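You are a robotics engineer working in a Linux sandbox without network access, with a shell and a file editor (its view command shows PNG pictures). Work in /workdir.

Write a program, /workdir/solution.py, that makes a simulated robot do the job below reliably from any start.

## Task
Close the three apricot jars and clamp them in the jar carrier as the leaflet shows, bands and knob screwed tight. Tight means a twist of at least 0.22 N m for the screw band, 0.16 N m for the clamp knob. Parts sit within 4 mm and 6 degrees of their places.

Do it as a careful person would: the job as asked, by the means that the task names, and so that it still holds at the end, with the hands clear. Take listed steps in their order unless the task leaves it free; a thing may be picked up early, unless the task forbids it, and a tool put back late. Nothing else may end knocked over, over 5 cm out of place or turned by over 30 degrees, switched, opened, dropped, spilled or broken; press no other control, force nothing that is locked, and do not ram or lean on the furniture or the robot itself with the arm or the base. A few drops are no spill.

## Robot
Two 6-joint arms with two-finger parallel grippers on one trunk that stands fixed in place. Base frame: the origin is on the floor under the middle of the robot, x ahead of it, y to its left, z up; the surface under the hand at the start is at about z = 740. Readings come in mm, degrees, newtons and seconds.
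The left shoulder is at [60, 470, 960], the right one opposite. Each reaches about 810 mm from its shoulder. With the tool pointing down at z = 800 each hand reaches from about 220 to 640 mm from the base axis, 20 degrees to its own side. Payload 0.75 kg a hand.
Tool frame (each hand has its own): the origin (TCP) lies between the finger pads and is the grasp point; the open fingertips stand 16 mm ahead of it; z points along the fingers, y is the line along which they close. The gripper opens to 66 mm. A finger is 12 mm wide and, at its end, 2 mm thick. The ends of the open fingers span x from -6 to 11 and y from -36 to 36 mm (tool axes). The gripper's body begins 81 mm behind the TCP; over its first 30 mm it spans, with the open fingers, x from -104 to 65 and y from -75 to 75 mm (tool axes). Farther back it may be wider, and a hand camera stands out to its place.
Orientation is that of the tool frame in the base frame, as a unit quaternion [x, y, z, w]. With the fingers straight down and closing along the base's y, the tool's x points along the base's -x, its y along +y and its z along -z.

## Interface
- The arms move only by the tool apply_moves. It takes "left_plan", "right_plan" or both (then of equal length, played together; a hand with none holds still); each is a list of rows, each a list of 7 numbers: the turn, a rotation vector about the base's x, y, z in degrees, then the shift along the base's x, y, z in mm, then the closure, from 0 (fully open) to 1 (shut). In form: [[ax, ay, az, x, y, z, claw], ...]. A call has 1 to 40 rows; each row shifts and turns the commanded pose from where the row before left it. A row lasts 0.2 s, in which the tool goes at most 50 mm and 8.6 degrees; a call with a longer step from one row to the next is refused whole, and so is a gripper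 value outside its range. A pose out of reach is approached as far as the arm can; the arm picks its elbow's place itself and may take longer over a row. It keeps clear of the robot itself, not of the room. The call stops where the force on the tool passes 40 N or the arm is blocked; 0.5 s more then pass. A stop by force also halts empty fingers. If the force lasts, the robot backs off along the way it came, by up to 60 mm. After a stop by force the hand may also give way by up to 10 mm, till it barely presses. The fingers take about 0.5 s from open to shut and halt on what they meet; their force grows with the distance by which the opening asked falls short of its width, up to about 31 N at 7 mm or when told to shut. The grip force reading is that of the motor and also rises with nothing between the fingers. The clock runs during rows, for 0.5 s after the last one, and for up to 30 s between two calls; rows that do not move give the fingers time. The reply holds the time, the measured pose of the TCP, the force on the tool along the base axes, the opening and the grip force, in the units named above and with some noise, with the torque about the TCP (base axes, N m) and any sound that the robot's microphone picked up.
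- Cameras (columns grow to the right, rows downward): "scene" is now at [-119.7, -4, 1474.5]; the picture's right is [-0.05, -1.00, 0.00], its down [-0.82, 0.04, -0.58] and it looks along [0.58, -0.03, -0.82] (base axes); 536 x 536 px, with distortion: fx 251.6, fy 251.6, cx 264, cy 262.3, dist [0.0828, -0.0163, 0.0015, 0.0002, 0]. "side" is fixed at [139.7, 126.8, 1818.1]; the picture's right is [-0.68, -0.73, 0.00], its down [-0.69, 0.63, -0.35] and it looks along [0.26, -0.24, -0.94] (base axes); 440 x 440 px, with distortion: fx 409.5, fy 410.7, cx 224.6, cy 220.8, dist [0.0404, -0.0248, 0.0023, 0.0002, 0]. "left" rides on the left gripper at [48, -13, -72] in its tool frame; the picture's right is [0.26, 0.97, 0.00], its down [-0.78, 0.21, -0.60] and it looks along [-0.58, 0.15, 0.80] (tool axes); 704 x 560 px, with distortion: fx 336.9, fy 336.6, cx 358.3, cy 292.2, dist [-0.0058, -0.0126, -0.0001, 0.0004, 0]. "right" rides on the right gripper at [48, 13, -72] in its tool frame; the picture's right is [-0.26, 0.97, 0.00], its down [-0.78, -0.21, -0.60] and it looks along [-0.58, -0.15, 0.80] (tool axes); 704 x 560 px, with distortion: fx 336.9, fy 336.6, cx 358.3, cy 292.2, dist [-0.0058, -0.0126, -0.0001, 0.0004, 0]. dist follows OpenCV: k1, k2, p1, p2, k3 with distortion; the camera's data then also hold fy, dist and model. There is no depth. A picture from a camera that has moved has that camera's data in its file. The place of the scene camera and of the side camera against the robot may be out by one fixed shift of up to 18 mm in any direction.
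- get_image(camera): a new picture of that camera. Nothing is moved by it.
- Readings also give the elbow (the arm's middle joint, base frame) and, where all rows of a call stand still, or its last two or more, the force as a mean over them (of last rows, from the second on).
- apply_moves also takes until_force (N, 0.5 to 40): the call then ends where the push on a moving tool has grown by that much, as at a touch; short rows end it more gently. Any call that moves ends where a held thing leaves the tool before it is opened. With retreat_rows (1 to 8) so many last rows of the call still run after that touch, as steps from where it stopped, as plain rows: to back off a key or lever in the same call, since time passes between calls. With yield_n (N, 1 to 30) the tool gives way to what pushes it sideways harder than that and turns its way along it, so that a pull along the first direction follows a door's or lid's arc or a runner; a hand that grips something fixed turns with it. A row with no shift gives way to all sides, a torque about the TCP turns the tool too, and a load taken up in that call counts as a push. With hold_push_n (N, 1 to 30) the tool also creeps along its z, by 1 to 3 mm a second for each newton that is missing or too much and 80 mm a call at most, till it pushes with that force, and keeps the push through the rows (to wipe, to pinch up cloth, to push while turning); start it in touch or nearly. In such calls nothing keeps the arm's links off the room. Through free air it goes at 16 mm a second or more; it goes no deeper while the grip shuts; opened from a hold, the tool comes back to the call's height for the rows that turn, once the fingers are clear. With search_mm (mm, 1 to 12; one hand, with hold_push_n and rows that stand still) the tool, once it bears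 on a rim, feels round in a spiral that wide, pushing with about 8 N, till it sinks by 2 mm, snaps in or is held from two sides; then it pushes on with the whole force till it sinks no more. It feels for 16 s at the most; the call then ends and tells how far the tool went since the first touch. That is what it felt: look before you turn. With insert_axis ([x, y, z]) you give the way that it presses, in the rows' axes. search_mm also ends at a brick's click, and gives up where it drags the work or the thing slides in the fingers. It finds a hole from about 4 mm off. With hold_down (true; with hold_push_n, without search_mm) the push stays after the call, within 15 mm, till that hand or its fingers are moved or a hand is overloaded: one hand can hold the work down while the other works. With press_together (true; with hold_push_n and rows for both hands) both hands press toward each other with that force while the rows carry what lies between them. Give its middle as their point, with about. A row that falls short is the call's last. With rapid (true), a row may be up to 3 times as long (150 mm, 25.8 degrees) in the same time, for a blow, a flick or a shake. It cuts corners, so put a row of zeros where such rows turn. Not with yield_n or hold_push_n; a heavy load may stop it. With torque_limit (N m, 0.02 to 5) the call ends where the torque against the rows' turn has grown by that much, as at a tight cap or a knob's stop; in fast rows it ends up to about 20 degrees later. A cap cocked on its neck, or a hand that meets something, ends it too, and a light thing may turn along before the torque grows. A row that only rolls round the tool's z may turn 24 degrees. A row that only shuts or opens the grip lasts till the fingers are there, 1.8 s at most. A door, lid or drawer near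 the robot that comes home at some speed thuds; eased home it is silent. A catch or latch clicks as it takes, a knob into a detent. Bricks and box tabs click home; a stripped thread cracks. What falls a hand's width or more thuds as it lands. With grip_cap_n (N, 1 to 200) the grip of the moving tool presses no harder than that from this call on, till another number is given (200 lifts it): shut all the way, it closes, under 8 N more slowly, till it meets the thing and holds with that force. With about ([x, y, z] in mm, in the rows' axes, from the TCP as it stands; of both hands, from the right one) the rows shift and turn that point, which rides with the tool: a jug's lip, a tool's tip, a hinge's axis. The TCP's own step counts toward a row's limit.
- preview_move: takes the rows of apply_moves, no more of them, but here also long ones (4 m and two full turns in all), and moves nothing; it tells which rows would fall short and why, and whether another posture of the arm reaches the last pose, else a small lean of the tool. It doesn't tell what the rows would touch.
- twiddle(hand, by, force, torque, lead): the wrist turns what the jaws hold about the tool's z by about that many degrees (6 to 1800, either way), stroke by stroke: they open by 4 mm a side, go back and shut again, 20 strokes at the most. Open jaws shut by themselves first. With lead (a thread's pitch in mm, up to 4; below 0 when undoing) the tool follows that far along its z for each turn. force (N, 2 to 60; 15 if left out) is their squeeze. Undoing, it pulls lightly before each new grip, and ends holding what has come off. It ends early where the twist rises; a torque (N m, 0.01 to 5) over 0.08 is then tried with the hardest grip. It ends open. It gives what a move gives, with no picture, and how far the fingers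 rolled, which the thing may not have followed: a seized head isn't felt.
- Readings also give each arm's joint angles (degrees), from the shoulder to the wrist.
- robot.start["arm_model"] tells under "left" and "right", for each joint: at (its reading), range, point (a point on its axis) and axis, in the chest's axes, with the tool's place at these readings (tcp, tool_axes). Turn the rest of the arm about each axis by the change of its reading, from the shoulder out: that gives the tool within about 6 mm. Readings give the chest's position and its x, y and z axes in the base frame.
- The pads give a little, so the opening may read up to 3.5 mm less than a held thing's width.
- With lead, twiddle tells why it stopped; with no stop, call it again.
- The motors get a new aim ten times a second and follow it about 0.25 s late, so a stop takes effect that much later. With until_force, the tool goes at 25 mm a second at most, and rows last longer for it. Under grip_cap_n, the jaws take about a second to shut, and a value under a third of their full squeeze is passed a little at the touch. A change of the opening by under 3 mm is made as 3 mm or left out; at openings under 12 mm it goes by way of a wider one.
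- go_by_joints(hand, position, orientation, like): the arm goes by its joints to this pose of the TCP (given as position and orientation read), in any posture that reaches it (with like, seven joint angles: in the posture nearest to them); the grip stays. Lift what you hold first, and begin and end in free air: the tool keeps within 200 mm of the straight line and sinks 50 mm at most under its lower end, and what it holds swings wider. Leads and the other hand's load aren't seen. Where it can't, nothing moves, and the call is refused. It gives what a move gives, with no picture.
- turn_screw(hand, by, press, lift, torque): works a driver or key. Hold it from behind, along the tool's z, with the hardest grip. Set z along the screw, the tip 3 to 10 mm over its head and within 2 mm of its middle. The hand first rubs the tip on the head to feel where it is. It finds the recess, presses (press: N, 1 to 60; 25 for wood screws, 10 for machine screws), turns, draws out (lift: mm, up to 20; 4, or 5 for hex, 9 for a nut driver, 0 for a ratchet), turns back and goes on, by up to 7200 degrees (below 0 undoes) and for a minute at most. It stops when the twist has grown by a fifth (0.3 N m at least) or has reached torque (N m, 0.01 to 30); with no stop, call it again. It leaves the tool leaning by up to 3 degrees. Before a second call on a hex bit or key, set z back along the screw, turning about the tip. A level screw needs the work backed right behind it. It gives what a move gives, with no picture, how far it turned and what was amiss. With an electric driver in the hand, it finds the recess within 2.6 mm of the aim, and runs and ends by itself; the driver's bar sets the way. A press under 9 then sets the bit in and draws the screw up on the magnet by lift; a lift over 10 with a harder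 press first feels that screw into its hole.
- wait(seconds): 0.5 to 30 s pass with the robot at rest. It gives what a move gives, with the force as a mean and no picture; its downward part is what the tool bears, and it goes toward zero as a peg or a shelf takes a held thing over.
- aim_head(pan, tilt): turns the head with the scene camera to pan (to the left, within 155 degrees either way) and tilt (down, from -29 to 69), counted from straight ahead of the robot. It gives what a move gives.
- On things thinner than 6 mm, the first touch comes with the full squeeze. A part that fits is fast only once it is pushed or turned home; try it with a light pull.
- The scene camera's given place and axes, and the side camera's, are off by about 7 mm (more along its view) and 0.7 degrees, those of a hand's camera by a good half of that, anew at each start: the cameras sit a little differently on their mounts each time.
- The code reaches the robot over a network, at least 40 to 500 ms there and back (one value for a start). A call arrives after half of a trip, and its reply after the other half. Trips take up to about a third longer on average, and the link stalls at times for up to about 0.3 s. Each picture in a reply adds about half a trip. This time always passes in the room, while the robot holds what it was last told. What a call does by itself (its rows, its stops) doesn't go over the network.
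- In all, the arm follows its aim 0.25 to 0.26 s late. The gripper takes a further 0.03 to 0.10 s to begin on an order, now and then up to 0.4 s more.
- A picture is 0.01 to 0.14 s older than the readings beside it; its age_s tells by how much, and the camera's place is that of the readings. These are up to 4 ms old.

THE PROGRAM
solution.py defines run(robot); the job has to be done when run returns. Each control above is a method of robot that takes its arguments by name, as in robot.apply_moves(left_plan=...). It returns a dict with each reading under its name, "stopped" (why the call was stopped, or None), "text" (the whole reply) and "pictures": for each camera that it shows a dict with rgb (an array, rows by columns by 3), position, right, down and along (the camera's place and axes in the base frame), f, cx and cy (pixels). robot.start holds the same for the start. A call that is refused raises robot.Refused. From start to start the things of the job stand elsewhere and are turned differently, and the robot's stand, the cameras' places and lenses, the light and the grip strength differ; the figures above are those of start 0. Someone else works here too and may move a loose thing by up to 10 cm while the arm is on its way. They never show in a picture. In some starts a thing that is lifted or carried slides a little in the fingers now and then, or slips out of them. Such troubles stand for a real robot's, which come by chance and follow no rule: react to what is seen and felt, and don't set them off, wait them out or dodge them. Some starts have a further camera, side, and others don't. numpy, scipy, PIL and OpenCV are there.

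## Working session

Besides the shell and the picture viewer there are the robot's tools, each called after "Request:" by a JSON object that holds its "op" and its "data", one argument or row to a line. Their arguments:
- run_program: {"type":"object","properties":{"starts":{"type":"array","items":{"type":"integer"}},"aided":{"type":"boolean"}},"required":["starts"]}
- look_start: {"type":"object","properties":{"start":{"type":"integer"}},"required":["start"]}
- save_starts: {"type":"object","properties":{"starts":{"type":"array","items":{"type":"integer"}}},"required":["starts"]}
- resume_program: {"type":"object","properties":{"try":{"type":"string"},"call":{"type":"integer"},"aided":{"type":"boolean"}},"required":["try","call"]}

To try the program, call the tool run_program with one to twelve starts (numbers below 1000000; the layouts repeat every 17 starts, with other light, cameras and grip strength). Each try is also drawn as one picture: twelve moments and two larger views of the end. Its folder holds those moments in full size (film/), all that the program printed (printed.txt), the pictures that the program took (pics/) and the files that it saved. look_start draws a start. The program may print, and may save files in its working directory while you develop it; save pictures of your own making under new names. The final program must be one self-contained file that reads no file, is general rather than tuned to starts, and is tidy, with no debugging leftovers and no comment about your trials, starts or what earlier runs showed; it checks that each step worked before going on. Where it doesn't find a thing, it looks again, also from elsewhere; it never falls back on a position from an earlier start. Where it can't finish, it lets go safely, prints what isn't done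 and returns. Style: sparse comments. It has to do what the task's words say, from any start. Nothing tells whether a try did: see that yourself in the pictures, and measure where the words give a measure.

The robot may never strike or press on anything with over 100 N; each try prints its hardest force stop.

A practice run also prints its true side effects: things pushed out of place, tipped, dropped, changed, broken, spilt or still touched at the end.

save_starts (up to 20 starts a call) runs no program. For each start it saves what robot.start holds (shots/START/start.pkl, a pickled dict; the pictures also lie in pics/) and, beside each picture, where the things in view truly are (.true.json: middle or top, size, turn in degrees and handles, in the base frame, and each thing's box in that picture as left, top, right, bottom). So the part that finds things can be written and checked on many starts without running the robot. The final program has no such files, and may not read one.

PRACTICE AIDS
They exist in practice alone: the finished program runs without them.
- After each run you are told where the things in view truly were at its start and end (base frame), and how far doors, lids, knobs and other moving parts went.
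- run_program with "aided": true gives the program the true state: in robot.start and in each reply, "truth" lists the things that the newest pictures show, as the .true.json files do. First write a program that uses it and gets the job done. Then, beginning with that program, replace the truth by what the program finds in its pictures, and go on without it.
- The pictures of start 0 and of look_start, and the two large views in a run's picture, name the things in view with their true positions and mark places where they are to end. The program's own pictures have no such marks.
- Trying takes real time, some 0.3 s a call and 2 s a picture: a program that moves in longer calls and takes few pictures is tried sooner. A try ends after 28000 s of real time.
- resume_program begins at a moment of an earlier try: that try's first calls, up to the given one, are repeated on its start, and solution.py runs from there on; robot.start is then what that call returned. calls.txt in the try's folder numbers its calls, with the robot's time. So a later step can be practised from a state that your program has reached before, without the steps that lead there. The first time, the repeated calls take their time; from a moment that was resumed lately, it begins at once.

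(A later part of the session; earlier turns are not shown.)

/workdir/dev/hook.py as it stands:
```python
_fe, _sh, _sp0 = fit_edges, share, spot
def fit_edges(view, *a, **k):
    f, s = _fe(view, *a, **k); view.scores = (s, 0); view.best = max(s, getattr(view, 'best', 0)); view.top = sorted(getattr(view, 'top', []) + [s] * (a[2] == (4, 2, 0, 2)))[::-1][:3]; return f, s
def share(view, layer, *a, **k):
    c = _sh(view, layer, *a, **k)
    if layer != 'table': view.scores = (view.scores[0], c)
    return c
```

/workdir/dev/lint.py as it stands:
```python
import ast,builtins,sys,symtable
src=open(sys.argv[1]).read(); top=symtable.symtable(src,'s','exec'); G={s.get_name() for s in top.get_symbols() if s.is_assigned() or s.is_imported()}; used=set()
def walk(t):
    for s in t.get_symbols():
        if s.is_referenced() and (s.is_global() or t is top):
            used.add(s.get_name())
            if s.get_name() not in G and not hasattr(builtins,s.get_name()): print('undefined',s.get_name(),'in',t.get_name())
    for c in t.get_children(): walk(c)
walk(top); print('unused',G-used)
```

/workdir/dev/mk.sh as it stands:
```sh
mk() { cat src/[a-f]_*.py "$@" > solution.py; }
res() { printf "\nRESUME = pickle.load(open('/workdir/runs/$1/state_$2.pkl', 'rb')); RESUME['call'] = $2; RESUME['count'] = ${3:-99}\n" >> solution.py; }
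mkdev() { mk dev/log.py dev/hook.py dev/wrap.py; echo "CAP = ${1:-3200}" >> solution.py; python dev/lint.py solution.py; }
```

```bash
cd /workdir; . dev/mk.sh; mk; python dev/lint.py solution.py; wc solution.py; ls
```

```text
unused {'_', 'run'}
 1580  9089 75403 solution.py
dev
old
out.txt
pics
runs
shots
shots.pkl
solution.py
src
start0
tmp
```

```bash
cd /workdir; sed -n 1,520p solution.py
```

```text
"""Closes three jars and clamps them in their carrier.

The hand cameras find the parts by their colours and outlines, and the dots in the carrier's wells calibrate the arms.
The carrier is brought between the arms and filled in the leaflet's order; one hand holds a jar while the other screws.
"""
from collections import namedtuple
from functools import lru_cache

import cv2
import numpy as np
from scipy import ndimage
from scipy.optimize import least_squares
from scipy.spatial import cKDTree
from scipy.spatial.transform import Rotation

HANDS = ('left', 'right')
UP = np.array([0., 0., 1.])
TABLE = 740.

# In mm. grip is the TCP's height over the foot; bodies are upright cylinders (radius, height).
Shape = namedtuple('Shape', 'count radius height grip width opening bodies')
SHAPES = {
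    'carrier': Shape(1, 88, 132, 120, 7.5, 28, [(88, 24), (5, 132)]),
    'jar': Shape(3, 28, 90, 66, 54.7, 66, [(28, 90)]),
    'fallen jar': Shape(3, 50, 56, 33, 54.7, 66, [(54, 56)]),
    'lid': Shape(3, 22.5, 13, 20, 43.9, 62, [(23, 13)]),
    'band': Shape(3, 27, 20, 20, 52.4, 66, [(27, 20)]),
    'star': Shape(1, 80, 16, 21, 22.3, 42, [(80, 3), (12, 16)]),
    'knob': Shape(1, 18, 28, 26, 34.3, 54, [(18, 28)]),
}
SEAT = {'jar': 8, 'lid': 92, 'band': 88, 'star': 108, 'knob': 124.5}    # the foot's height in the full carrier
HEAVY = {'carrier': 530, 'jar': 570, 'fallen jar': 570}    # how far an arm is best stretched with them
WELL_OFFSET = 52.
Thing = namedtuple('Thing', 'kind frame')


def turn(vector):
    return Rotation.from_rotvec(vector, degrees=True).as_matrix()


def turn_of(matrix):
    return Rotation.from_matrix(matrix).as_rotvec(degrees=True)


def pose(rotation=np.eye(3), place=(0, 0, 0)):
    result = np.eye(4)
    result[:3, :3], result[:3, 3] = rotation, place
    return result


def shifted(frame, by):
    return pose(frame[:3, :3], frame[:3, 3] + by)


def raised(frame, height):
    return shifted(frame, UP * max(height - frame[2, 3], 0))


def difference(frame, other):
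    return np.r_[(frame - other)[:3, 3], turn_of(frame[:3, :3] @ other[:3, :3].T)]


def apply(frame, points):
    return np.asarray(points, float) @ frame[:3, :3].T + frame[:3, 3]


def heading(angle):
    angle = np.radians(angle)
    return np.stack([np.cos(angle), np.sin(angle), 0 * angle], -1)


def box(*spans, step=6):
    grids = [np.linspace(low, high, int(np.ceil((high - low) / step)) + 1) for low, high in spans]
    return np.stack(np.meshgrid(*grids), -1).reshape(-1, 3)


def bearing(vector):
    return np.degrees(np.arctan2(vector[1], vector[0]))


def wrap(angle, period=360.):
    return (angle + period / 2) % period - period / 2


def flat(vector):
    return np.linalg.norm(np.asarray(vector)[..., :2], axis=-1)


def upright(place, yaw=0.):
    return pose(turn(UP * yaw), place)


def yaw_of(frame):
    return bearing(frame[:3, 0])


def on_table(frame):
    return upright([*frame[:2, 3], TABLE], yaw_of(frame))


def tilt_of(frame):
    return np.degrees(np.arccos(min(frame[2, 2], 1)))


def gap(frame, other):
    return flat((frame - other)[:3, 3])


def downward(yaw, lean=0.):
    """Tool axes with the camera looking toward yaw and the fingers leaning that way."""
    return turn(UP * yaw) @ turn([0, 180 - lean, 0])


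def carry_height(kind=None):
    return TABLE + {'carrier': 235, 'jar': 218}.get(kind, 190)


class Arm:
    """An arm's kinematics, with joint angles counted about +z and +y, and its calibrated errors."""

    def __init__(self, start, side):
        model = start['arm_model'][side]
        self.joints = [j for j, axis in enumerate(model['axis']) if any(axis)]
        at, limits, points, axes = (np.array(model[key], float)[self.joints]
                                    for key in ('at', 'range', 'point', 'axis'))
        self.signs = np.where([1, 0, 0, 1, 0, 1], np.sign(axes[0, 2]), 1)
        self.low, self.high = limits.T + np.outer([1, -1], [7, 1, 5, 7, 3, 7])
        self.shoulder = points[1] + start['chest position']
        upper = points[2] - points[1]
        self.kink = bearing([upper[2], upper @ heading(at[0] * self.signs[0])]) - at[1]
        self.upper, self.fore, self.hand = map(np.linalg.norm, (upper, points[4] - points[2], model['tcp'] - points[4]))
        read = pose(Rotation.from_quat(start[side + '_orientation']).as_matrix(), start[side + '_position'])
        self.mount = np.linalg.inv(read) @ camera_pose(start['pictures'][side])
        self.error = np.zeros(12)

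    def tool(self, angles):
        swing, lift, bend = angles[:3]
        forearm = Rotation.from_euler('ZY', [swing, lift + bend], degrees=True)
        axes = (forearm * Rotation.from_euler('ZYZ', angles[3:], degrees=True)).as_matrix()
        slope = np.radians(lift + self.kink)
        elbow = self.shoulder + self.upper * (np.sin(slope) * heading(swing) + np.cos(slope) * UP)
        return pose(axes, elbow + self.fore * forearm.apply(UP) + self.hand * axes[:, 2])

    def jacobian(self, angles):
        """The tool's shift and turn for a degree of each joint."""
        tool = self.tool(angles)
        return np.array([difference(self.tool(angles + nudge), tool) for nudge in .01 * np.eye(6)]).T / .01

    def stretch(self, goal):
        return np.linalg.norm(goal[:3, 3] - self.hand * goal[:3, 2] - self.shoulder)

    def solve(self, goal, like=np.zeros(6)):
        wrist, span = goal[:3, 3] - self.hand * goal[:3, 2] - self.shoulder, self.stretch(goal)
        swing, slope = bearing(wrist), bearing([wrist[2], flat(wrist)])
        above, below = (np.degrees(np.arccos(np.clip((near ** 2 + span ** 2 - far ** 2) / (2 * near * span), -1, 1)))
                        for near, far in ((self.upper, self.fore), (self.fore, self.upper)))
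        local = Rotation.from_euler('ZY', [swing, slope + below], degrees=True).as_matrix().T @ goal[:3, :3]
        twist = like[3] + wrap(bearing(local[:, 2]) - like[3], 180)
        local = turn(-UP * twist) @ local
        return np.array([swing, slope - above - self.kink, above + below + self.kink, twist,
                         bearing([local[2, 2], local[0, 2]]), bearing([local[1, 1], local[1, 0]])])

    def reaches(self, goal, like=np.zeros(6), limit=590):
        angles = self.solve(goal, like)
        return self.stretch(goal) < limit and np.all((self.low < angles) & (angles < self.high))

    def camera(self, angles, read, error=None):
        """The true pose of the hand's camera, from the pose that is read."""
        error = self.error if error is None else error
        bend = self.tool(angles + error[:6]) @ np.linalg.inv(self.tool(angles))
        return bend @ read @ pose(turn(error[6:9]), error[9:])


def camera_pose(picture):
    axes = np.array([picture['right'], picture['down'], picture['along']], float).T
    return pose(Rotation.from_matrix(axes).as_matrix(), picture['position'])


class View:
    """A picture with its lens and the pose of its camera."""

    def __init__(self, picture):
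        self.rgb = np.asarray(picture['rgb'])
        self.read = self.pose = camera_pose(picture)
        self.lens = np.array([[picture['f'], 0, picture['cx']],
                              [0, picture.get('fy', picture['f']), picture['cy']], [0, 0, 1.]])
        self.dist = np.array(picture.get('dist', np.zeros(5)), float)

    def project(self, points, frame=None):
        frame = self.pose if frame is None else frame
        local = (np.asarray(points, float) - frame[:3, 3]) @ frame[:3, :3]
        x, y = np.moveaxis(np.clip(local[..., :2] / np.maximum(local[..., 2:], 1), -1.6, 1.6), -1, 0)
        k1, k2, p1, p2, k3 = self.dist
        r = x * x + y * y
        gain = 1 + r * (k1 + r * (k2 + r * k3))
        bent = np.stack([x * gain + 2 * p1 * x * y + p2 * (r + 2 * x * x),
                         y * gain + 2 * p2 * x * y + p1 * (r + 2 * y * y)], -1)
        return bent * np.diag(self.lens)[:2] + self.lens[:2, 2]

    def on_plane(self, pixels, z):
        rays = cv2.undistortPoints(np.asarray(pixels, float).reshape(-1, 1, 2), self.lens, self.dist)[:, 0]
        rays = np.c_[rays, np.ones(len(rays))] @ self.pose[:3, :3].T
        return self.pose[:3, 3] + rays * ((z - self.pose[2, 3]) / np.minimum(rays[:, 2:], -1e-3))


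STIFFNESS = np.array([.75, 4.6, 4., 1.36, .65, .18])    # N m a degree
ROLL = np.eye(6)[5]
EMPTY = 3    # shut fingers that are less far apart hold nothing


class Trouble(Exception):
    """A step did not work."""


class Stopped(Trouble):
    """A move ended early."""


class Link:
    """The robot and its newest readings."""

    def __init__(self, robot):
        self.robot, self.state = robot, robot.start

    def call(self, name, **arguments):
        try:
            self.state = getattr(self.robot, name)(**arguments)
        except self.robot.Refused as refusal:
            raise Trouble(f'{name} was refused: {refusal}') from None
        return self.state

    def look(self, camera):
        return View(self.robot.get_image(camera=camera)['pictures'][camera])


class Hand:
    """An arm that is moved and read in true coordinates.

    Its soft joints come to rest short of their command, by an amount that depends on the way
    they last turned. The command is tracked here and leads each joint by that amount.
    """

    def __init__(self, link, side):
        self.link, self.side = link, side
        self.arm = Arm(link.state, side)
        self.claw = 0.
        self.command = self.angles
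        self.sag = np.zeros(6)
        self.load = None    # the thing held, with its frame in the tool's
        self.parked, self.unsure = False, False

    def reading(self, name):
        return np.array(self.link.state[f'{self.side}_{name}'])

    @property
    def angles(self):
        read = pose(Rotation.from_quat(self.reading('orientation')).as_matrix(), self.reading('position'))
        angles = self.reading('joint angles')[self.arm.joints] * self.arm.signs
        weighted = np.r_[self.arm.jacobian(angles), np.eye(6)]
        miss = np.r_[difference(read, self.arm.tool(angles)), np.zeros(6)]
        return angles + np.linalg.lstsq(weighted, miss, rcond=None)[0]

    @property
    def tool(self):
        return self.arm.tool(self.angles + self.arm.error[:6])

    @property
    def width(self):
        return float(self.reading('gripper_width'))

    @property
    def twist(self):
        return -float(self.reading('moment') @ self.tool[:3, 2])

    @property
    def cruise(self):
        """The height at which the hand and its load pass over everything."""
        if not self.load:
            return carry_height()
        kind, grip = self.load
        return carry_height(kind) + max(-self.tool[2, :3] @ grip[:3, 3] - SHAPES[kind].grip, 0)

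    @property
    def speed(self):
        return 35. if not self.load else 15. if self.load.kind == 'carrier' else 25.

    def look(self):
        view, arm = self.link.look(self.side), self.arm
        view.side, view.width = self.side, self.width
        view.angles = self.reading('joint angles')[arm.joints] * arm.signs
        return self.placed(view)

    def placed(self, view):
        """The view with the true poses of its camera and the tool."""
        arm = self.arm
        view.pose = arm.camera(view.angles, view.read)
        view.tool = view.pose @ np.linalg.inv(arm.mount @ pose(turn(arm.error[6:9]), arm.error[9:]))
        return view

    def lag(self, angles, way):
        """How far the command leads joints that turn down (-1), stand (0) or turn up (1)."""
        lever = np.sin(np.radians([angles[1] + self.arm.kink, angles[1] + angles[2]])) @ [.76, .52]
        middle = np.array([0, -.1 - 1.08 * lever, -.47, 0, 0, 0]) + self.sag
        return middle + way * np.array([.12, .1 + .78 * lever, .39, .18, .17, .19])

    def learn(self, rates, wanted):
        self.sag = np.clip(self.sag + rates * np.clip(wanted - self.angles, -.8, .8), -1.2, 1.2)

    def send(self, commands, rest=1, **options):
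        rows, last = [], self.arm.tool(self.command)
        for command in commands:
            aim = self.arm.tool(command)
            step = np.r_[turn_of(aim[:3, :3] @ last[:3, :3].T), (aim - last)[:3, 3]]
            count = int(max(np.linalg.norm(step[:3]) / 8.4, np.linalg.norm(step[3:]) / 48)) + 1
            rows += [[*map(float, step / count), self.claw]] * count
            last, self.command = aim, command
        rows += [[0.] * 6 + [self.claw]] * rest
        self.parked = False
        for first in range(0, len(rows), 40):
            reply = self.link.call('apply_moves', **{self.side + '_plan': rows[first:first + 40]}, **options)
            if reply['stopped'] or 'out of reach' in reply['text']:
                self.command = self.angles + self.lag(self.angles, 0) + ROLL * self.twist / STIFFNESS
                self.unsure = True
                if not reply['stopped']:
                    return
                raise Stopped(f'the {self.side} arm was {reply["stopped"].split(";")[0]}')

    def path(self, start, goal, speed):
        """True joint angles along an arc about the shoulder, with a gentle start and end."""
        arm = self.arm
        end = arm.solve(goal, start)
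        ends = np.array([arm.tool(start)[:3, 3], goal[:3, 3]]) - arm.shoulder
        polar = np.c_[bearing(ends.T), flat(ends), ends[:, 2]]
        count = int(max(np.linalg.norm(ends[1] - ends[0]) / speed, np.abs(end - start).max() / 6)) + 1
        singular = start[4] * end[4] < 0 or min(abs(start[4]), abs(end[4])) < 12    # the wrist is about straight
        for part in np.arange(1, count + 1) / count:
            part = (part + part * part * (3 - 2 * part)) / 2
            like, (azimuth, radius, height) = start + part * (end - start), polar[0] + part * (polar[1] - polar[0])
            between = pose(arm.tool(like)[:3, :3], arm.shoulder + radius * heading(azimuth) + height * UP)
            yield like if singular or arm.stretch(between) > 597 else arm.solve(between, like)

    def move(self, *goals, speed=35., free=True):
        offsets, commands, way = self.arm.error[:6], [], np.zeros(6)
        last = self.angles + offsets
        for goal in goals:
            if not self.arm.reaches(goal, last, 599):
                raise Trouble(f'the {self.side} arm does not reach {goal[:3, 3].round()}')
            for angles in self.path(last, goal, speed):
                way = np.where(np.abs(angles - last) > .03, np.sign(angles - last), way)
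                commands.append(angles - offsets + self.lag(angles, way))
                last = angles
        self.send(commands)
        if free:
            self.learn(.5 * np.abs(way), last - offsets)

    def nudge(self, goal, free=True):
        """A small step; shoulder and elbow, which stick, are left standing where the other joints will do."""
        start = self.angles
        angles = start + self.arm.error[:6]
        weights = np.array([1, 1, .5, 1.2, 1.2, .5])
        jacobian = weights[:, None] * self.arm.jacobian(angles)
        miss, options = weights * difference(goal, self.arm.tool(angles)), []
        for shoulder, elbow in ((0, 0), (1, 0), (1, 1)):
            step = np.linalg.lstsq(jacobian * [1, shoulder, elbow, 1, 1, 1], miss, rcond=.015)[0]
            options.append((np.sum((jacobian @ step - miss) ** 2) + .3 * shoulder + .5 * elbow, list(step)))
        step = np.array(min(options)[1])
        way = np.sign(step) * (np.abs(step) > .03)
        self.send([start + part * step + self.lag(angles, way) for part in (.1, .4, .7, 1)])
        if free:
            self.learn(.25 * np.abs(way), start + step)

    def miss(self, goal):
        return difference(goal, self.tool)

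    def settle(self, goal, side=.5, height=1.5, angle=.7):
        for count in range(12):
            miss = self.miss(goal)
            if flat(miss) < side and abs(miss[2]) < height and np.linalg.norm(miss[3:]) < angle:
                return
            if np.abs(miss).max() < 6:
                self.nudge(goal)
            elif count < 4:
                self.move(goal, speed=12.)
        if np.abs(self.miss(goal)).max() > 4:
            raise Trouble(f'the {self.side} hand does not get to its place')

    def lower(self, goal):
        """Small steps down until the goal or a touch; tells how high above the goal it ended."""
        stalls = 0
        while stalls < 2 and (height := -self.miss(goal)[2]) > .7:
            try:
                self.nudge(shifted(goal, UP * (max(height - 3.5, -1) - 2.5 * stalls)), free=False)
            except Stopped:
                if self.width < EMPTY:
                    raise
            stalls = stalls + 1 if height + self.miss(goal)[2] < .7 else 0
        return -self.miss(goal)[2]

    def wiggle(self):
        start = self.bearing_down(4)
        self.send([start + ROLL * angle for angle in (0, 6, 0, -6, 0)])

    def highest(self, goal, height):
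        """The goal raised to the height, or as near to it as the arm reaches."""
        while height > goal[2, 3] and not self.arm.reaches(raised(goal, height), self.angles, 596):
            height -= 3
        return raised(goal, height)

    def over(self, goal):
        return self.highest(goal, self.cruise)

    def rise(self):
        if self.tool[2, 3] < self.cruise - 15:
            first = self.highest(self.tool, min(self.tool[2, 3] + 25, self.cruise))
            self.move(first, self.over(self.tool), speed=self.speed * .7)
        if self.unsure:
            self.jump(shifted(self.tool, 3 * UP), self.angles)

    def travel(self, goal):
        """Up, across and down to the goal."""
        self.rise()
        self.move(self.over(goal), goal, speed=self.speed)

    def park(self):
        if not self.parked:
            self.rise()
            self.jump(pose(downward(0), [290, .92 * self.arm.shoulder[1], TABLE + 270]))
            self.parked = True

    def jump(self, goal, like=np.zeros(6), halvings=2):
        """Goes by the joints, which also tells what the command is."""
        angles = self.arm.solve(goal, like) - self.arm.error[:6]
        self.sag[:] = 0
        command = angles + self.lag(angles, np.sign(angles - self.angles) * (np.abs(angles - self.angles) > .1))
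        aim = self.arm.tool(command)
        try:
            self.link.call('go_by_joints', hand=self.side, position=aim[:3, 3].tolist(),
                           orientation=Rotation.from_matrix(aim[:3, :3]).as_quat().tolist(),
                           like=np.insert(command * self.arm.signs, 2, 0).tolist())
        except Trouble:
            if not halvings:
                raise
            halfway = (self.angles + angles) / 2
            self.jump(raised(self.arm.tool(halfway), max(goal[2, 3], self.tool[2, 3])), halfway, halvings - 1)
            return self.jump(goal, like, halvings - 1)
        self.command, self.parked, self.unsure = command, False, False

    def bearing_down(self, force):
        """The command that holds the arm where it is and pushes straight down."""
        angles = self.angles
        torques = -force * np.degrees(self.arm.jacobian(angles)[2]) / 1000
        return angles + torques / STIFFNESS + self.lag(angles, np.sign(torques) * (np.abs(torques) > .1))

    def roll(self, angle, start, step=8., **options):
        count = int(abs(angle) / step) + 1
        self.send([start + ROLL * angle * (k + 1) / count for k in range(count)], **options)

    def grip(self, opening=0.):
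        self.claw = float(np.clip(1 - opening / 66, 0, 1))
        self.send([], rest=4)
        return self.width

    def release(self, opening):
        """Takes the strain off the arm, so that it does not spring away, and opens."""
        self.send([self.bearing_down(0)])
        self.load = None
        self.grip(opening)


WELLS = WELL_OFFSET * heading(np.array([0., 120, 240]))
DOTS = np.vstack([well + np.vstack([np.zeros(3), 10 * heading(np.arange(30., 360, 60)),
                                    20 * heading(np.arange(0., 360, 30))]) for well in WELLS])


def dark_spots(view):
    grey = cv2.GaussianBlur(view.rgb.astype(np.float32).mean(2), (0, 0), .7)
    around = cv2.morphologyEx(grey, cv2.MORPH_CLOSE, cv2.getStructuringElement(cv2.MORPH_ELLIPSE, (17, 17)))
    depth = (around - grey) / (around + 8)
    weight = np.maximum(depth - np.maximum(.15, .55 * cv2.dilate(depth, np.ones((7, 7)))), 0)
    count, labels, stats, _ = cv2.connectedComponentsWithStats((weight > 0).astype(np.uint8), connectivity=4)
    width, height, area = stats[:, 2:].T
    round_ones = np.flatnonzero((area >= 4) & (area < 250) & (area > .45 * width * height)
                                & (np.maximum(width, height) < 3 * np.minimum(width, height)))
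    return np.array(ndimage.center_of_mass(weight, labels, round_ones)).reshape(-1, 2)[:, ::-1]


def match_dots(view, middle):
    """The dots in the floors of the wells: their numbers and pixels, and the carrier's pose as this view gives it."""
    pixels = dark_spots(view)
    if len(pixels) < 25:
        return None
    spots = view.on_plane(pixels, TABLE + SEAT['jar'])[:, :2]
    near = flat(spots - middle[:2]) < 150
    pixels, spots = pixels[near], spots[near]
    gaps = flat(spots[:, None] - spots)
    votes = 2 * (np.abs(gaps - 10) < 1.5).sum(1) + (np.abs(gaps - 20) < 2).sum(1) - 2 * (np.abs(gaps - 16) < 2).sum(1)
    centres = spots[np.argsort(-votes)[:8]] @ [1, 1j]
    model, tree, best = DOTS[:, :2] @ [1, 1j], cKDTree(spots), []
    for first in centres:
        for second in centres:
            scale = (second - first) / (model[19] - model[0])
            if not .85 < abs(scale) < 1.15:
                continue
            guess = first + scale * (model - model[0])
            guess = np.c_[guess.real, guess.imag]
            for slack in (3.5, 2.5, 1.):
                apart, nearest = tree.query(guess)
                found = np.flatnonzero(apart < slack)
                warp = cv2.findHomography(DOTS[found, :2], spots[nearest[found]])[0] if len(found) >= 20 else None
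                if warp is None:
                    break
                guess = cv2.perspectiveTransform(DOTS[None, :, :2], warp)[0]
            else:
                if len(found) > len(best) and np.bincount(found // 19, minlength=3).min() >= 3:
                    best, seen, wells = found, pixels[nearest[found]], guess[::19]
    if len(best) < 28:
        return None
    return best, seen, upright([*wells.mean(0), TABLE], bearing(wells[0] - wells.mean(0)))
```

```bash
cd /workdir; sed -n 520,1040p solution.py
```

```text
ERROR_SPREAD = np.array([1, .4, .4, 2.5, 1.5, 1.5, .6, .6, .6, 4, 4, 4.])


def calibrate(arms, sightings):
    """Fits the arms' errors and the carrier's poses to all dots seen; sightings are grouped by where it stood."""
    def misses(x):
        errors = dict(zip(HANDS, x[:24].reshape(2, 12)))
        result = [x[:24] / np.tile(ERROR_SPREAD, 2)]
        for group, (px, py, yaw) in zip(sightings, x[24:].reshape(-1, 3)):
            for view, numbers, pixels, seen in group:
                frame = upright([px, py, TABLE + SEAT['jar']], yaw + 120 * round((yaw_of(seen) - yaw) / 120))
                camera = arms[view.side].camera(view.angles, view.read, errors[view.side])
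                result.append((view.project(apply(frame, DOTS[numbers]), camera) - pixels).ravel() / .6)
        return np.concatenate(result)

    stands = [[*group[0][3][:2, 3], yaw_of(group[0][3])] for group in sightings]
    first = np.r_[arms['left'].error, arms['right'].error, np.ravel(stands)]
    fit = least_squares(misses, first, loss='soft_l1', f_scale=2., x_scale='jac', max_nfev=30)
    if np.quantile(np.abs(fit.fun[24:]), .98) > 3:
        raise Trouble('the carrier moved while it was measured')
    arms['left'].error, arms['right'].error = fit.x[:24].reshape(2, 12)
    return upright([*fit.x[-3:-1], TABLE], fit.x[-1])


BASE = 172, 838    # the front and the top of the robot's base


def finger(opening, depths):
    """The corners of a finger's sections at these places along the tool's z."""
    back, front, inner, outer = (np.interp(depths, [-75, -55, -45, -20, 0, 16], sizes) for sizes in (
        [-24, -25, -31, -19, -10, -6], [19, 22, 29, 18, 12, 11], [8, 6, 5, 3, 1, 0], [27, 27, 27, 19, 10, 3]))
    return np.array([np.c_[x, opening / 2 + y, depths] for x in (back, 0 * back, front) for y in (inner, outer)])


@lru_cache(maxsize=1)
def finger_mask(view):
    mask = np.zeros(view.rgb.shape[:2], np.uint8)
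    for span in ([16., 0], [0., -20], [-20., -45], [-45., -62]):
        for side in (1, -1):
            corners = apply(view.tool, finger(view.width, np.array(span)).reshape(-1, 3) * [1, side, 1])
            cv2.fillConvexPoly(mask, cv2.convexHull(view.project(corners).round().astype(np.int32)), 1)
    return cv2.dilate(mask, np.ones((3, 3))) > 0


def ramp(values, low, high):
    return np.clip((values - low) / (high - low), 0, 1)


def over_table(places):
    return (places[..., 0] > 200) & (places[..., 0] < 770) & (np.abs(places[..., 1]) < 660)


def table_colour(view, rgb):
    """The colour that the table, the bluest thing there, has or would have at each pixel."""
    small = cv2.resize(rgb, None, fx=1 / 8, fy=1 / 8, interpolation=cv2.INTER_AREA)
    pixels = np.dstack(np.indices(small.shape[:2])[::-1]) * 8 + 4
    table, blueness = ~finger_mask(view)[4::8, 4::8], np.log(small[..., 2] / small[..., 0])
    for likely in (small[..., 1] > 45, over_table(view.on_plane(pixels, TABLE).reshape(small.shape))):
        if np.sum(table & likely) >= 30:
            table &= likely
    for level in (.85, .5):
        table &= np.abs(blueness - np.quantile(blueness[table], level, method='nearest')) < .11
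    layers = np.dstack([small, np.ones_like(blueness)]) * table[..., None]
    sums = cv2.GaussianBlur(layers, (0, 0), 5) + .01 * layers.mean((0, 1))
    return cv2.resize(sums[..., :3] / sums[..., 3:], rgb.shape[1::-1])


@lru_cache(maxsize=1)
def analyse(view):
    """The slopes of brightness and warmth, and how much each pixel looks like each kind of thing."""
    rgb = cv2.GaussianBlur(view.rgb.astype(np.float32), (0, 0), .9) + 4
    table = table_colour(view, rgb)
    layers = np.dstack([rgb.mean(2), rgb[..., 0] - np.median(table[::8, ::8, 0] / table[::8, ::8, 2]) * rgb[..., 2]])
    scale = 8 * (cv2.GaussianBlur(layers[..., 0], (0, 0), 6) + 21)
    relative = np.log(rgb / table)
    light, warmth = relative.mean(2), relative[..., 0] - relative[..., 2]
    golden = ramp(warmth, .45, .7) * ramp(light, -1.5, -1.1)
    grey = ramp(warmth, .08, .18) * ramp(warmth, .7, .5) * ramp(light, -.9, -.6)
    return {'slopes': np.dstack([cv2.Sobel(layers, -1, 1, 0), cv2.Sobel(layers, -1, 0, 1)]) / scale[..., None],
            'jar': golden, 'fallen jar': golden, 'band': golden, 'star': grey, 'carrier': grey + golden,
            'lid': grey * (1 + ramp(light, -.05, .15)) / 2, 'knob': ramp(light, -.3, -.8) * (1 - golden),
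            'table': ramp(np.abs(warmth), .2, .1) * ramp(light, -1, -.7)}


# An edge is a row of place, direction, outward direction and cue. A cue holds the weights of brightness and warmth
# inside the edge, and whether their signs count.
ANY, WARM, DARK, BRIGHT = (1, 1, 0), (0, 1.5, 1), (-1, 0, 1), (1, 0, 1)


def edge_rows(places, directions, outward, cue):
    return np.hstack(np.broadcast_arrays(places, directions, outward, cue))


def ring(radius, z, cue, count=48, lobes=0.):
    angles = np.arange(count) * 360. / count
    out, wave = heading(angles), np.radians(8 * angles)[:, None]
    return edge_rows((radius + lobes * np.cos(wave)) * out + z * UP,
                     (radius * heading(angles + 90) - 8 * lobes * np.sin(wave) * out) * 2 * np.pi / count, out, cue)


def line(start, end, outward, cue, count=8):
    return edge_rows(np.linspace(start, end, count), (end - start) / count, outward, cue)


def contour(eye, radius, low, high, cue, count=48, lobes=0., ends=(1, 1)):
    """The outline of an upright cylinder as it is seen from the eye."""
    parts = [np.zeros((0, 12))]
    for z, cap in np.array([(low, -1), (high, 1)])[np.flatnonzero(ends)]:
        rim = ring(radius, z, cue, count, lobes)
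        rim = rim[(rim[:, 6:9] @ eye > radius) != (cap * (eye[2] - z) > 0)]
        parts.append(rim + cap * np.eye(12)[8])
    if flat(eye) > radius and high - low > 11:
        for side in (-1, 1):
            out = heading(bearing(eye) + side * np.degrees(np.arccos(radius / flat(eye))))
            parts.append(line(radius * out + low * UP, radius * out + high * UP, out, cue, int((high - low) / 5) + 2))
    return np.vstack(parts)


def jar_edges(eye):
    syrup = ring(19.2, 80, WARM) if eye[2] > 110 else contour(eye, 19.2, 79, 80, WARM, ends=(0, 1))
    return [syrup, contour(eye, 25.3, 4.5, 66, WARM, ends=(1, 0)),
            contour(eye, 28, 1, 67, ANY, ends=(1, 0)), contour(eye, 22.9, 77.5, 89, ANY, 32, ends=(0, 1))]


def star_edges(_):
    parts = [ring(11.9, 15.7, ANY, 32), ring(4.68, 15.7, ANY, 24)]
    for angle in (0., 120., 240.):
        out, side = heading(angle), heading(angle + 90)
        root, tip = 16 * out + 3 * UP, 79.5 * out + 3 * UP
        parts += [line(root + 8.75 * way, tip - 3 * out + 8.75 * way, way, ANY) for way in (side, -side)]
        parts.append(line(tip - 5 * side, tip + 5 * side, out, ANY, 3))
    return parts


def carrier_edges(eye):
    plate = contour(eye, 87.8, -.7, 5.5, WARM, 120)
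    plate = plate[~is_hidden(eye, plate[:, :3], [Thing('well', pose(place=well)) for well in WELLS])]
    rim, dot = np.vstack([ring(30.8, 23, DARK, 24), ring(32.6, 23, BRIGHT, 24)]), ring(2.15, 8, DARK, 4)
    at_rim = DOTS + (eye - DOTS) * 16 / (eye[2] - 8)
    return [plate, ring(3.4, 131.3, ANY, 12), contour(eye, 3.9, 20, 128, ANY, ends=(0, 0)),
            *(rim + np.r_[place, np.zeros(9)] for place in WELLS),
            *(dot + np.r_[place, np.zeros(9)] for place in DOTS[flat(at_rim - WELLS.repeat(19, 0)) < 27])]


EDGES = {
    'carrier': carrier_edges,
    'jar': jar_edges,
    'lid': lambda eye: [contour(eye, 22.5, 8.5, 12.7, ANY, 64)],
    'band': lambda eye: [ring(26.9, 20, ANY), ring(17.85, 20, ANY)],
    'star': star_edges,
    'knob': lambda eye: [contour(eye, 16.75, 18.3, 28.2, DARK, 80, .55)],
}
SOLIDS = {'jar': (28, 1, 88), 'lid': (21.5, 1, 12), 'band': (26, 1, 19), 'star': (11, 1, 15), 'knob': (16, 17, 26),
          'well': (33, 5, 24), 'arm': (10, -3, 0)}    # radius, bottom and top of what blocks the sight


def is_hidden(eye, places, things):
    """Which places have one of the things between them and the eye."""
    hidden = np.zeros(len(places), bool)
    for kind, frame in things:
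        if kind in SOLIDS:
            radius, low, high = SOLIDS[kind]
            start, ends = apply(np.linalg.inv(frame), eye), apply(np.linalg.inv(frame), places)
            rays = ends - start
            rises = np.where(rays[:, 2] == 0, 1e-9, rays[:, 2])
            first, last = np.sort(([[low], [high]] - start[2]) / rises, 0).clip(0, 1)
            nearest = np.clip(-rays[:, :2] @ start[:2] / (flat(rays) ** 2 + 1e-9), first, last)
            hidden |= (first < last) & (flat(start + nearest[:, None] * rays) < radius)
    return hidden


def in_sight(view, places, blockers):
    pixels = view.project(places).round().astype(int)
    seen = np.all((pixels > 4) & (pixels < np.array(view.rgb.shape[1::-1]) - 5), 1)
    seen[seen] = ~finger_mask(view)[tuple(pixels[seen].T[::-1])] & ~is_hidden(view.pose[:3, 3], places[seen], blockers)
    return seen


def visible_edges(view, parts, frame, blockers):
    """Places, pixels, outward normals, cues and lengths of the edges in sight; the parts are given in the frame."""
    eye, found = view.pose[:3, 3], []
    things = [Thing(kind, frame @ local) for kind, local in parts]
    for thing in things:
        rows = np.vstack(EDGES[thing.kind](apply(np.linalg.inv(thing.frame), eye)))
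        rows[:, :9] = (rows[:, :9].reshape(-1, 3) @ thing.frame[:3, :3].T).reshape(-1, 9)
        rows[:, :3] += thing.frame[:3, 3]
        others = [other for other in things + blockers if other is not thing or thing.kind == 'star']
        found.append(rows[in_sight(view, rows[:, :3], others)])
    places, directions, outward, cues = np.split(np.vstack(found), 4, 1)
    pixels = view.project(places)
    normals = (view.project(places + .01 * directions) - pixels) @ [[0, 1], [-1, 0]]
    normals *= np.sign(np.sum(normals * (view.project(places + outward) - pixels), 1))[:, None]
    lengths = flat(normals) + 1e-9
    return places, pixels, normals / lengths[:, None], cues, lengths


def edge_strength(slopes, pixels, normals, cues):
    """How well the picture shows each edge at each of its pixels."""
    found = cv2.remap(slopes, pixels.astype(np.float32), None, cv2.INTER_LINEAR)
    x, y = normals.T[..., None, None]
    across, along = (np.where(cues[:, 2:], np.sum(part * cues[:, None, :2], -1), flat(part))
                     for part in (-found[..., :2] * x - found[..., 2:] * y, found[..., :2] * y - found[..., 2:] * x))
    return np.maximum(across - .5 * np.abs(along), 0)


class EdgeFit:
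    """Matches the edges of some parts to a view; a change is a shift and a turn of their guessed frame."""

    def __init__(self, view, parts, guess, spread, blockers):
        self.view, self.parts, self.guess, self.blockers = view, parts, guess, list(blockers)
        self.slopes = analyse(view)['slopes']
        self.spread = np.array(spread, float)[[0, 0, 1, 2, 2, 3]] + 1e-3
        self.pivot = apply(guess @ parts[0].frame, UP * SHAPES[parts[0].kind].height * .7)

    def frame(self, change):
        return pose(turn(change[3:]), self.pivot + change[:3]) @ shifted(self.guess, -self.pivot)

    def sample(self, change):
        places, pixels, normals, cues, lengths = visible_edges(self.view, self.parts, self.frame(change), self.blockers)
        if len(pixels) < 15:
            raise LookupError
        steps = [*np.eye(3), *(np.cross(np.radians(axis), places - self.pivot - change[:3]) for axis in np.eye(3))]
        motion = np.stack([self.view.project(places + step) - pixels for step in steps], -1)
        return pixels, normals, cues, lengths / lengths.sum(), motion

    def search(self):
        """The best change on a coarse grid."""
        pixels, normals, cues, weights, motion = self.sample(np.zeros(6))
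        blurred = cv2.GaussianBlur(self.slopes, (0, 0), 1.6)
        pace = 2.1 / np.maximum(np.sqrt(np.mean(np.einsum('ni,nij->nj', normals, motion) ** 2, 0)), 1e-3)
        counts = (3 * self.spread / pace).astype(int) * [1, 1, 1, 0, 0, 1]
        grid = np.stack(np.meshgrid(*[np.arange(-n, n + 1) * step for n, step in zip(counts, pace)]), -1).reshape(-1, 6)
        grid, scores = grid[np.linalg.norm(grid / self.spread, axis=1) < 3.2], []
        for part in np.array_split(grid, len(grid) * len(pixels) // 100000 + 1):
            strength = edge_strength(blurred, pixels[:, None] + part @ motion.transpose(0, 2, 1), normals, cues)
            scores.append(weights @ (strength / (strength + .015)) - .006 * np.sum((part / self.spread) ** 2, 1))
        return grid[np.argmax(np.concatenate(scores))]

    def refine(self, change, reaches):
        """Draws the edges to the nearest ones in the picture; gives a score, the share that is seen and the frame."""
        for reach in reaches:
            pixels, normals, cues, weights, motion = self.sample(change)
            offsets, motion = np.linspace(-reach, reach, 33), np.einsum('ni,nij->nj', normals, motion)
            strength = edge_strength(self.slopes, pixels[:, None] + offsets[:, None] * normals[:, None], normals, cues)
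            peaks = strength * (strength >= ndimage.maximum_filter1d(strength, 3, 1))
            peaks[:, [0, -1]] = 0
            best = np.argmax(peaks / (peaks + .02) * np.exp(-.5 * (offsets / reach) ** 2), 1)
            peaks, misses = peaks[np.arange(len(best)), best], offsets[best]
            for _ in range(4):
                trust = weights * len(weights) / 2 * peaks / (peaks + .02) / (1 + (3 * misses / reach) ** 2)
                step = np.linalg.solve(motion.T * trust @ motion + np.diag(self.spread ** -2),
                                       motion.T * trust @ offsets[best] - change / self.spread ** 2)
                misses = offsets[best] - motion @ step
            change = change + step
        score = weights @ (peaks / (peaks + .01) * np.exp(-.5 * misses ** 2))
        support = weights @ ((peaks > .0086) & (np.abs(misses) < 1.3))
        return score - .004 * np.sum((change / self.spread) ** 2), support, self.frame(change)


def fit_edges(view, parts, guess, spread, blockers=()):
    """The frame near the guess whose edges match the picture, and the share of them that is seen."""
    fit = EdgeFit(view, parts, guess, spread, blockers)
    sight = np.r_[fit.pivot - view.pose[:3, 3], 0, 0, 0]
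    try:
        change = fit.search()
        results = [fit.refine(change, (8, 6, 4, 3, 2, 2))]
        if spread[1] > 2:    # edges that run side by side also match at wrong distances
            starts = [np.zeros(6), *(change + sight / np.linalg.norm(sight) * step for step in (-8, -4, 0, 4))]
            results += [fit.refine(start, (4, 3, 3, 2, 2)) for start in starts]
    except LookupError:
        return guess, 0.
    _, support, frame = max(results, key=lambda result: result[0])
    return frame, support


def circles(*sizes):
    return np.vstack([radius * heading(np.arange(0., 360, 20)) + z * UP for radius, z in sizes])


LYING = pose(turn([0, 90, 0]), [-48, 0, 28])    # a fallen jar, in the frame under its middle


def model(kind):
    return [Thing('jar', LYING) if kind == 'fallen jar' else Thing(kind, np.eye(4))]


# Points of a thing that show its colour, points around it that show the table, the share of its edges that has to be
# seen from far and from near, and the turns in which it is sought.
Looks = namedtuple('Looks', 'own around far near yaws')
LOOKS = {
    'jar': Looks(circles((18, 12), (12, 40), (17, 70)), circles((40, 10), (38, 70)), .4, .45, [0]),
    'fallen jar': Looks(box((-35, 19), (-18, 18), (28, 28), step=9), circles((40, 28)) * [1.5, 1, 1],
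                        .5, .58, range(0, 360, 15)),
    'lid': Looks(circles((9, 13), (18, 13)), circles((32, 6)), .65, .55, [0]),
    'band': Looks(circles((22.4, 20)), circles((38, 10)), .8, .7, [0]),
    'knob': Looks(circles((7, 28), (13, 25)), circles((27, 18)), .5, .45, [0]),
    'star': Looks(np.vstack([reach * WELLS + 3 * UP for reach in np.linspace(.35, 1.4, 8)]),
                  np.vstack([reach * WELLS @ turn(UP * side) for reach in (.7, 1.3) for side in (-60, -30, 30)]),
                  .7, .6, range(0, 120, 10)),
}
GRID = np.dstack(np.broadcast_arrays(*np.ogrid[140:840:3., -740:740:3.], TABLE))


def share(view, layer, places, blockers=()):
    """How much the places in sight look like the layer."""
    pixels = view.project(places[in_sight(view, places, blockers)]).round().astype(int)
    return analyse(view)[layer][tuple(pixels.T[::-1])].sum() / max(len(pixels), .25 * len(places))


def fit_thing(view, kind, guess, spread, blockers=()):
    """A spread tells how far the guess may be off: sideways and up in mm, and its tilt in degrees."""
    return fit_edges(view, model(kind), guess, (*spread, 12 if kind == 'knob' else 4), blockers)


def both_ways(kind, frame):
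    return [frame, frame @ upright([-8, 0, 0], 180)] if kind == 'fallen jar' else [frame]


def measure(view, kind, guess, spread):
    """The frame of a thing that is near the guess, or None."""
    frame, support = max((fit_thing(view, kind, way, spread) for way in both_ways(kind, guess)), key=lambda fit: fit[1])
    return frame if support > LOOKS[kind].near and share(view, kind, apply(frame, LOOKS[kind].own)) > .2 else None


def measure_load(view, load):
    """The load with the grip that the view shows, in which it may have slid down; None if it is not seen."""
    fits = []
    for drop in np.arange(0, SHAPES[load.kind].height / 2.5, 6):
        fits.append(fit_thing(view, load.kind, shifted(view.tool @ load.frame, -UP * drop), (3, 3, 3)))
        if fits[-1][1] > .75:
            break
    frame, support = max(fits, key=lambda fit: fit[1])
    return Thing(load.kind, np.linalg.inv(view.tool) @ frame) if support > LOOKS[load.kind].near else None


def top_view(view, layer, z, unseen):
    pixels = view.project(GRID + z * UP).astype(np.float32)
    layer = np.where(finger_mask(view), np.float32(unseen), layer)
    return cv2.remap(layer, pixels, None, cv2.INTER_LINEAR, borderValue=unseen)


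def match_points(view, layer, points, yaws, unseen):
    """For each turn and each place of the grid, how much these points around it look like the layer."""
    scores = np.zeros((len(yaws), *GRID.shape[:2]), np.float32)
    for z in np.unique(points[:, 2]):
        plane = top_view(view, analyse(view)[layer], z, unseen)
        for score, yaw in zip(scores, yaws):
            kernel, cells = np.zeros((61, 61), np.float32), points[points[:, 2] == z] @ turn(-UP * yaw) / 3 + 30.5
            np.add.at(kernel, tuple(cells.astype(int).T[:2]), 1 / len(points))
            score += cv2.filter2D(plane, -1, kernel)
    return scores


def candidates(view, kind):
    own, around, *_, yaws = LOOKS[kind]
    scores = match_points(view, kind, own, yaws, .2) ** 2 * match_points(view, 'table', around, yaws, .6)
    near = flat(GRID - view.pose[:3, 3]) < 1.3 * (view.pose[2, 3] - TABLE)
    best = cv2.GaussianBlur(scores.max(0), (0, 0), 1.2) * over_table(GRID) * near
    for row, column in np.argwhere((best > .35) & (best == ndimage.maximum_filter(best, 17))):
        yield from both_ways(kind, upright(GRID[row, column], yaws[scores[:, row, column].argmax()]))


def overlap(thing, other):
    """Whether two finds cannot both be there."""
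    cores = [apply(frame, box((-20, 16), (0, 0), (0, 0)) if kind == 'fallen jar' else [0 * UP])
             for kind, frame in (thing, other)]
    reach = sum({'star': 14, 'fallen jar': 25}.get(kind, .9 * SHAPES[kind].radius) for kind, _ in (thing, other))
    return flat(cores[0][:, None] - cores[1]).min() < (80 if thing.kind == other.kind == 'star' else reach)


def is_same(thing, other):
    aligned = thing.kind != 'fallen jar' or thing.frame[:3, 0] @ other.frame[:3, 0] > .9
    return thing.kind == other.kind and gap(thing.frame, other.frame) < 18 and aligned


def finds_in(view, known):
    for kind, looks in LOOKS.items():
        for guess in candidates(view, kind):
            frame, match = fit_thing(view, kind, guess, (3, 1, 0), known)
            own, itself = apply(frame, looks.own), [Thing(part, frame @ local) for part, local in model(kind)]
            match *= share(view, kind, own, known) * in_sight(view, own, known).mean()
            apart = share(view, 'table', apply(frame, looks.around), itself)
            thing = Thing(kind, on_table(frame))
            if match > looks.far and apart > .62 and not any(overlap(thing, other) for other in known):
                yield match, thing


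def spot(views, known):
    """The things on the table that the views show beside the known ones, the surest first."""
    def votes(find):
        match, thing = find
        return sum(max([0, *(vote for vote, other in seen if is_same(thing, other))]) for seen in finds), match

    finds, things = [list(finds_in(view, known)) for view in views], []
    for _, thing in sorted(sum(finds, []), key=votes, reverse=True):
        if not any(overlap(thing, other) for other in things):
            things.append(thing)
    return things


def seat_of(kind, well):
    """A part's place in the carrier's frame."""
    return pose(place=UP * SEAT[kind] + (0 if well is None else WELLS[well]))


def measure_carrier(view, guess, fitted, load=None):
    blockers = [Thing(kind, guess @ seat_of(kind, well)) for kind, well in fitted]
    blockers += [Thing(load.kind, view.tool @ load.frame)] if load else []
    blockers += [Thing('arm', frame @ pose(place=place))
                 for kind, frame in blockers if kind == 'star' for place in LOOKS[kind].own]
    for yaw in (0, 10, -10, 20, -20):
        frame, support = fit_edges(view, model('carrier'), guess @ upright(0 * UP, yaw), (4, 1.5, .4, 2), blockers)
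        if support > .55:
            return frame
    return None


def find_carrier(views, fitted, yaw):
    """The widest thing on the table, turned so that its wells and what stands in them match."""
    sums = sum(np.array([top_view(view, layer, 6, 0) for layer in (analyse(view)['carrier'], np.float32(1))])
               / np.linalg.norm(GRID - view.pose[:3, 3], axis=2) ** 4 for view in views)
    disc = cv2.getStructuringElement(cv2.MORPH_ELLIPSE, (59, 59))
    cover = cv2.filter2D(sums[0] / (sums[1] + 1e-13) * over_table(GRID), -1, disc / disc.sum())
    if cover.max() < .5:
        raise Trouble('the carrier was not found')
    middle = GRID.reshape(-1, 3)[cover.argmax()]
    view = max(views, key=lambda view: in_sight(view, middle + DOTS, []).mean() - flat(middle - view.pose[:3, 3]) / 1e3)
    parts = model('carrier') + [Thing(kind, seat_of(kind, well)) for kind, well in fitted]
    fits = [fit_edges(view, parts, upright(middle, yaw + more), (4, 2, 0, 2)) for more in range(-60, 60, 10)]
    return max(fits, key=lambda fit: fit[1])[0]


def gripper(opening):
    """Points of the fingers, the rail, the cameras and the wrist in the tool's frame."""
    fingers = finger(opening, np.arange(-74., 17, 6)).reshape(-1, 3)
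    return np.vstack([fingers, fingers * [1, -1, 1], box((-24, 19), (-75, 75), (-100, -75), step=12),
                      box((20, 64), (-24, 24), (-93, -71), step=12), box((-117, -38), (-21, 21), (-141, -97), step=16),
                      box((-38, 30), (-37, 37), (-225, -100), step=24)])


def clearance(points, things):
    """The least distance of the points from the robot's base and the things, and the nearest thing."""
    least, nearest = np.maximum(points[:, 0] - BASE[0], points[:, 2] - BASE[1]).min(), None
    for thing in things:
        local = points - thing.frame[:3, 3]
        for radius, height in SHAPES[thing.kind].bodies:
            out, over = flat(local) - radius, local[:, 2] - height
            distance = (np.hypot(np.maximum(out, 0), np.maximum(over, 0)) + np.minimum(np.maximum(out, over), 0)).min()
            if distance < least:
                least, nearest = distance, thing
    return least, nearest


def grasp_pose(kind, foot, yaw, lean):
    axes = downward(yaw, lean)
    low = apply(pose(axes), finger(0, np.array([16.])).reshape(-1, 3))[:, 2].min()
    place = foot + UP * (SHAPES[kind].grip - 8) - 8 * axes[:, 2]
    return raised(pose(axes, place), foot[2] + SHAPES[kind].grip - 17 - low if kind != 'jar' else 0)


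def hover_pose(kind, grasp):
    shape = SHAPES[kind]
    return shifted(grasp, grasp[:3, 2] * max(shape.height - shape.grip + 38, 48) / grasp[2, 2])


def lean_of(grip):
    """How far the fingers lean when the thing that they hold stands upright."""
    return bearing(-grip[[2, 0], 2])


def holding_pose(grip, foot, yaw, lean=0.):
    """The tool's pose that stands a thing, held with this grip, upright on its foot."""
    axes = downward(yaw, lean)
    axes = turn(np.degrees(np.cross(axes @ grip[:3, 2], UP))) @ axes
    return pose(axes, foot - axes @ grip[:3, 3])


class Grasp(namedtuple('Grasp', 'score room blocker hand yaw lean')):
    def over(self, thing):
        return grasp_pose(thing.kind, thing.frame[:3, 3], self.yaw, self.lean)


def approaches(thing, straight, leans):
    """Yaws and leans from which a thing can be taken, and what each costs."""
    if thing.kind == 'fallen jar':    # fingers that lean toward its bottom can stand it up
        return [(yaw_of(thing.frame) + flip, lean, abs(lean + 30) / 20 + 12 * (flip > 0 or lean >= 0))
                for flip in (0, 180) for lean in (-42, -30, -17, 0, 20, 35, 48, 58)]
    return [(straight + swing, lean, abs(swing) * (.1 if lean else .015) + abs(lean) * .05 + 4 * (lean != 0))
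            for lean in leans for swing in (range(-135, 136, 15) if lean < 20 else (0, -20, 20, -40, 40))]


def grasp_options(hand, thing, others, leans):
    arm, foot, points = hand.arm, thing.frame[:3, 3], gripper(SHAPES[thing.kind].opening)
    for yaw, lean, cost in approaches(thing, bearing(foot - arm.shoulder), leans):
        grasp = grasp_pose(thing.kind, foot, yaw, lean)
        stops = [grasp, hover_pose(thing.kind, grasp), raised(grasp, carry_height(thing.kind) - 60 * (lean > 55))]
        if all(arm.reaches(stop) and abs(arm.solve(stop)[3]) < 70 for stop in stops):
            room, blocker = clearance(np.vstack([apply(stop, points) for stop in stops[:2]]), others)
            cost += arm.stretch(grasp) / 200 + .3 * max(arm.stretch(stops[2]) - HEAVY.get(thing.kind, 600), 0)
            yield Grasp(min(room, 14) - cost, room, blocker, hand, yaw, lean)


def best_grasp(hands, thing, others, leans=(-28, -15, 0, 15, 25, 35, 42, 48, 52)):
    options = [option for hand in hands for option in grasp_options(hand, thing, others, leans)]
    if not options:
        raise Trouble(f'the {thing.kind} is out of reach')
    return max(options, key=lambda option: option.score)


def free_spot(hand, thing, swing, lean, others, avoid):
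    """A place on the table where the thing can be set down and taken again from straight above."""
    shape, shoulder, best = SHAPES[thing.kind], hand.arm.shoulder, (-np.inf, None)
    points = gripper(shape.opening)
    for spot in box((270, 600), (-520, 520), (TABLE, TABLE), step=25):
        grasp = grasp_pose(thing.kind, spot, bearing(spot - shoulder) + swing, lean)
        if not 300 < flat(spot - shoulder) < 525 - 2 * swing or in_zones(spot, shape.radius + 15, avoid):
            continue
        if not hand.arm.reaches(grasp) or not hand.arm.reaches(raised(grasp, carry_height(thing.kind))):
            continue
        room = min(70, *(flat(frame[:3, 3] - spot) - SHAPES[kind].radius - shape.radius for kind, frame in others))
```

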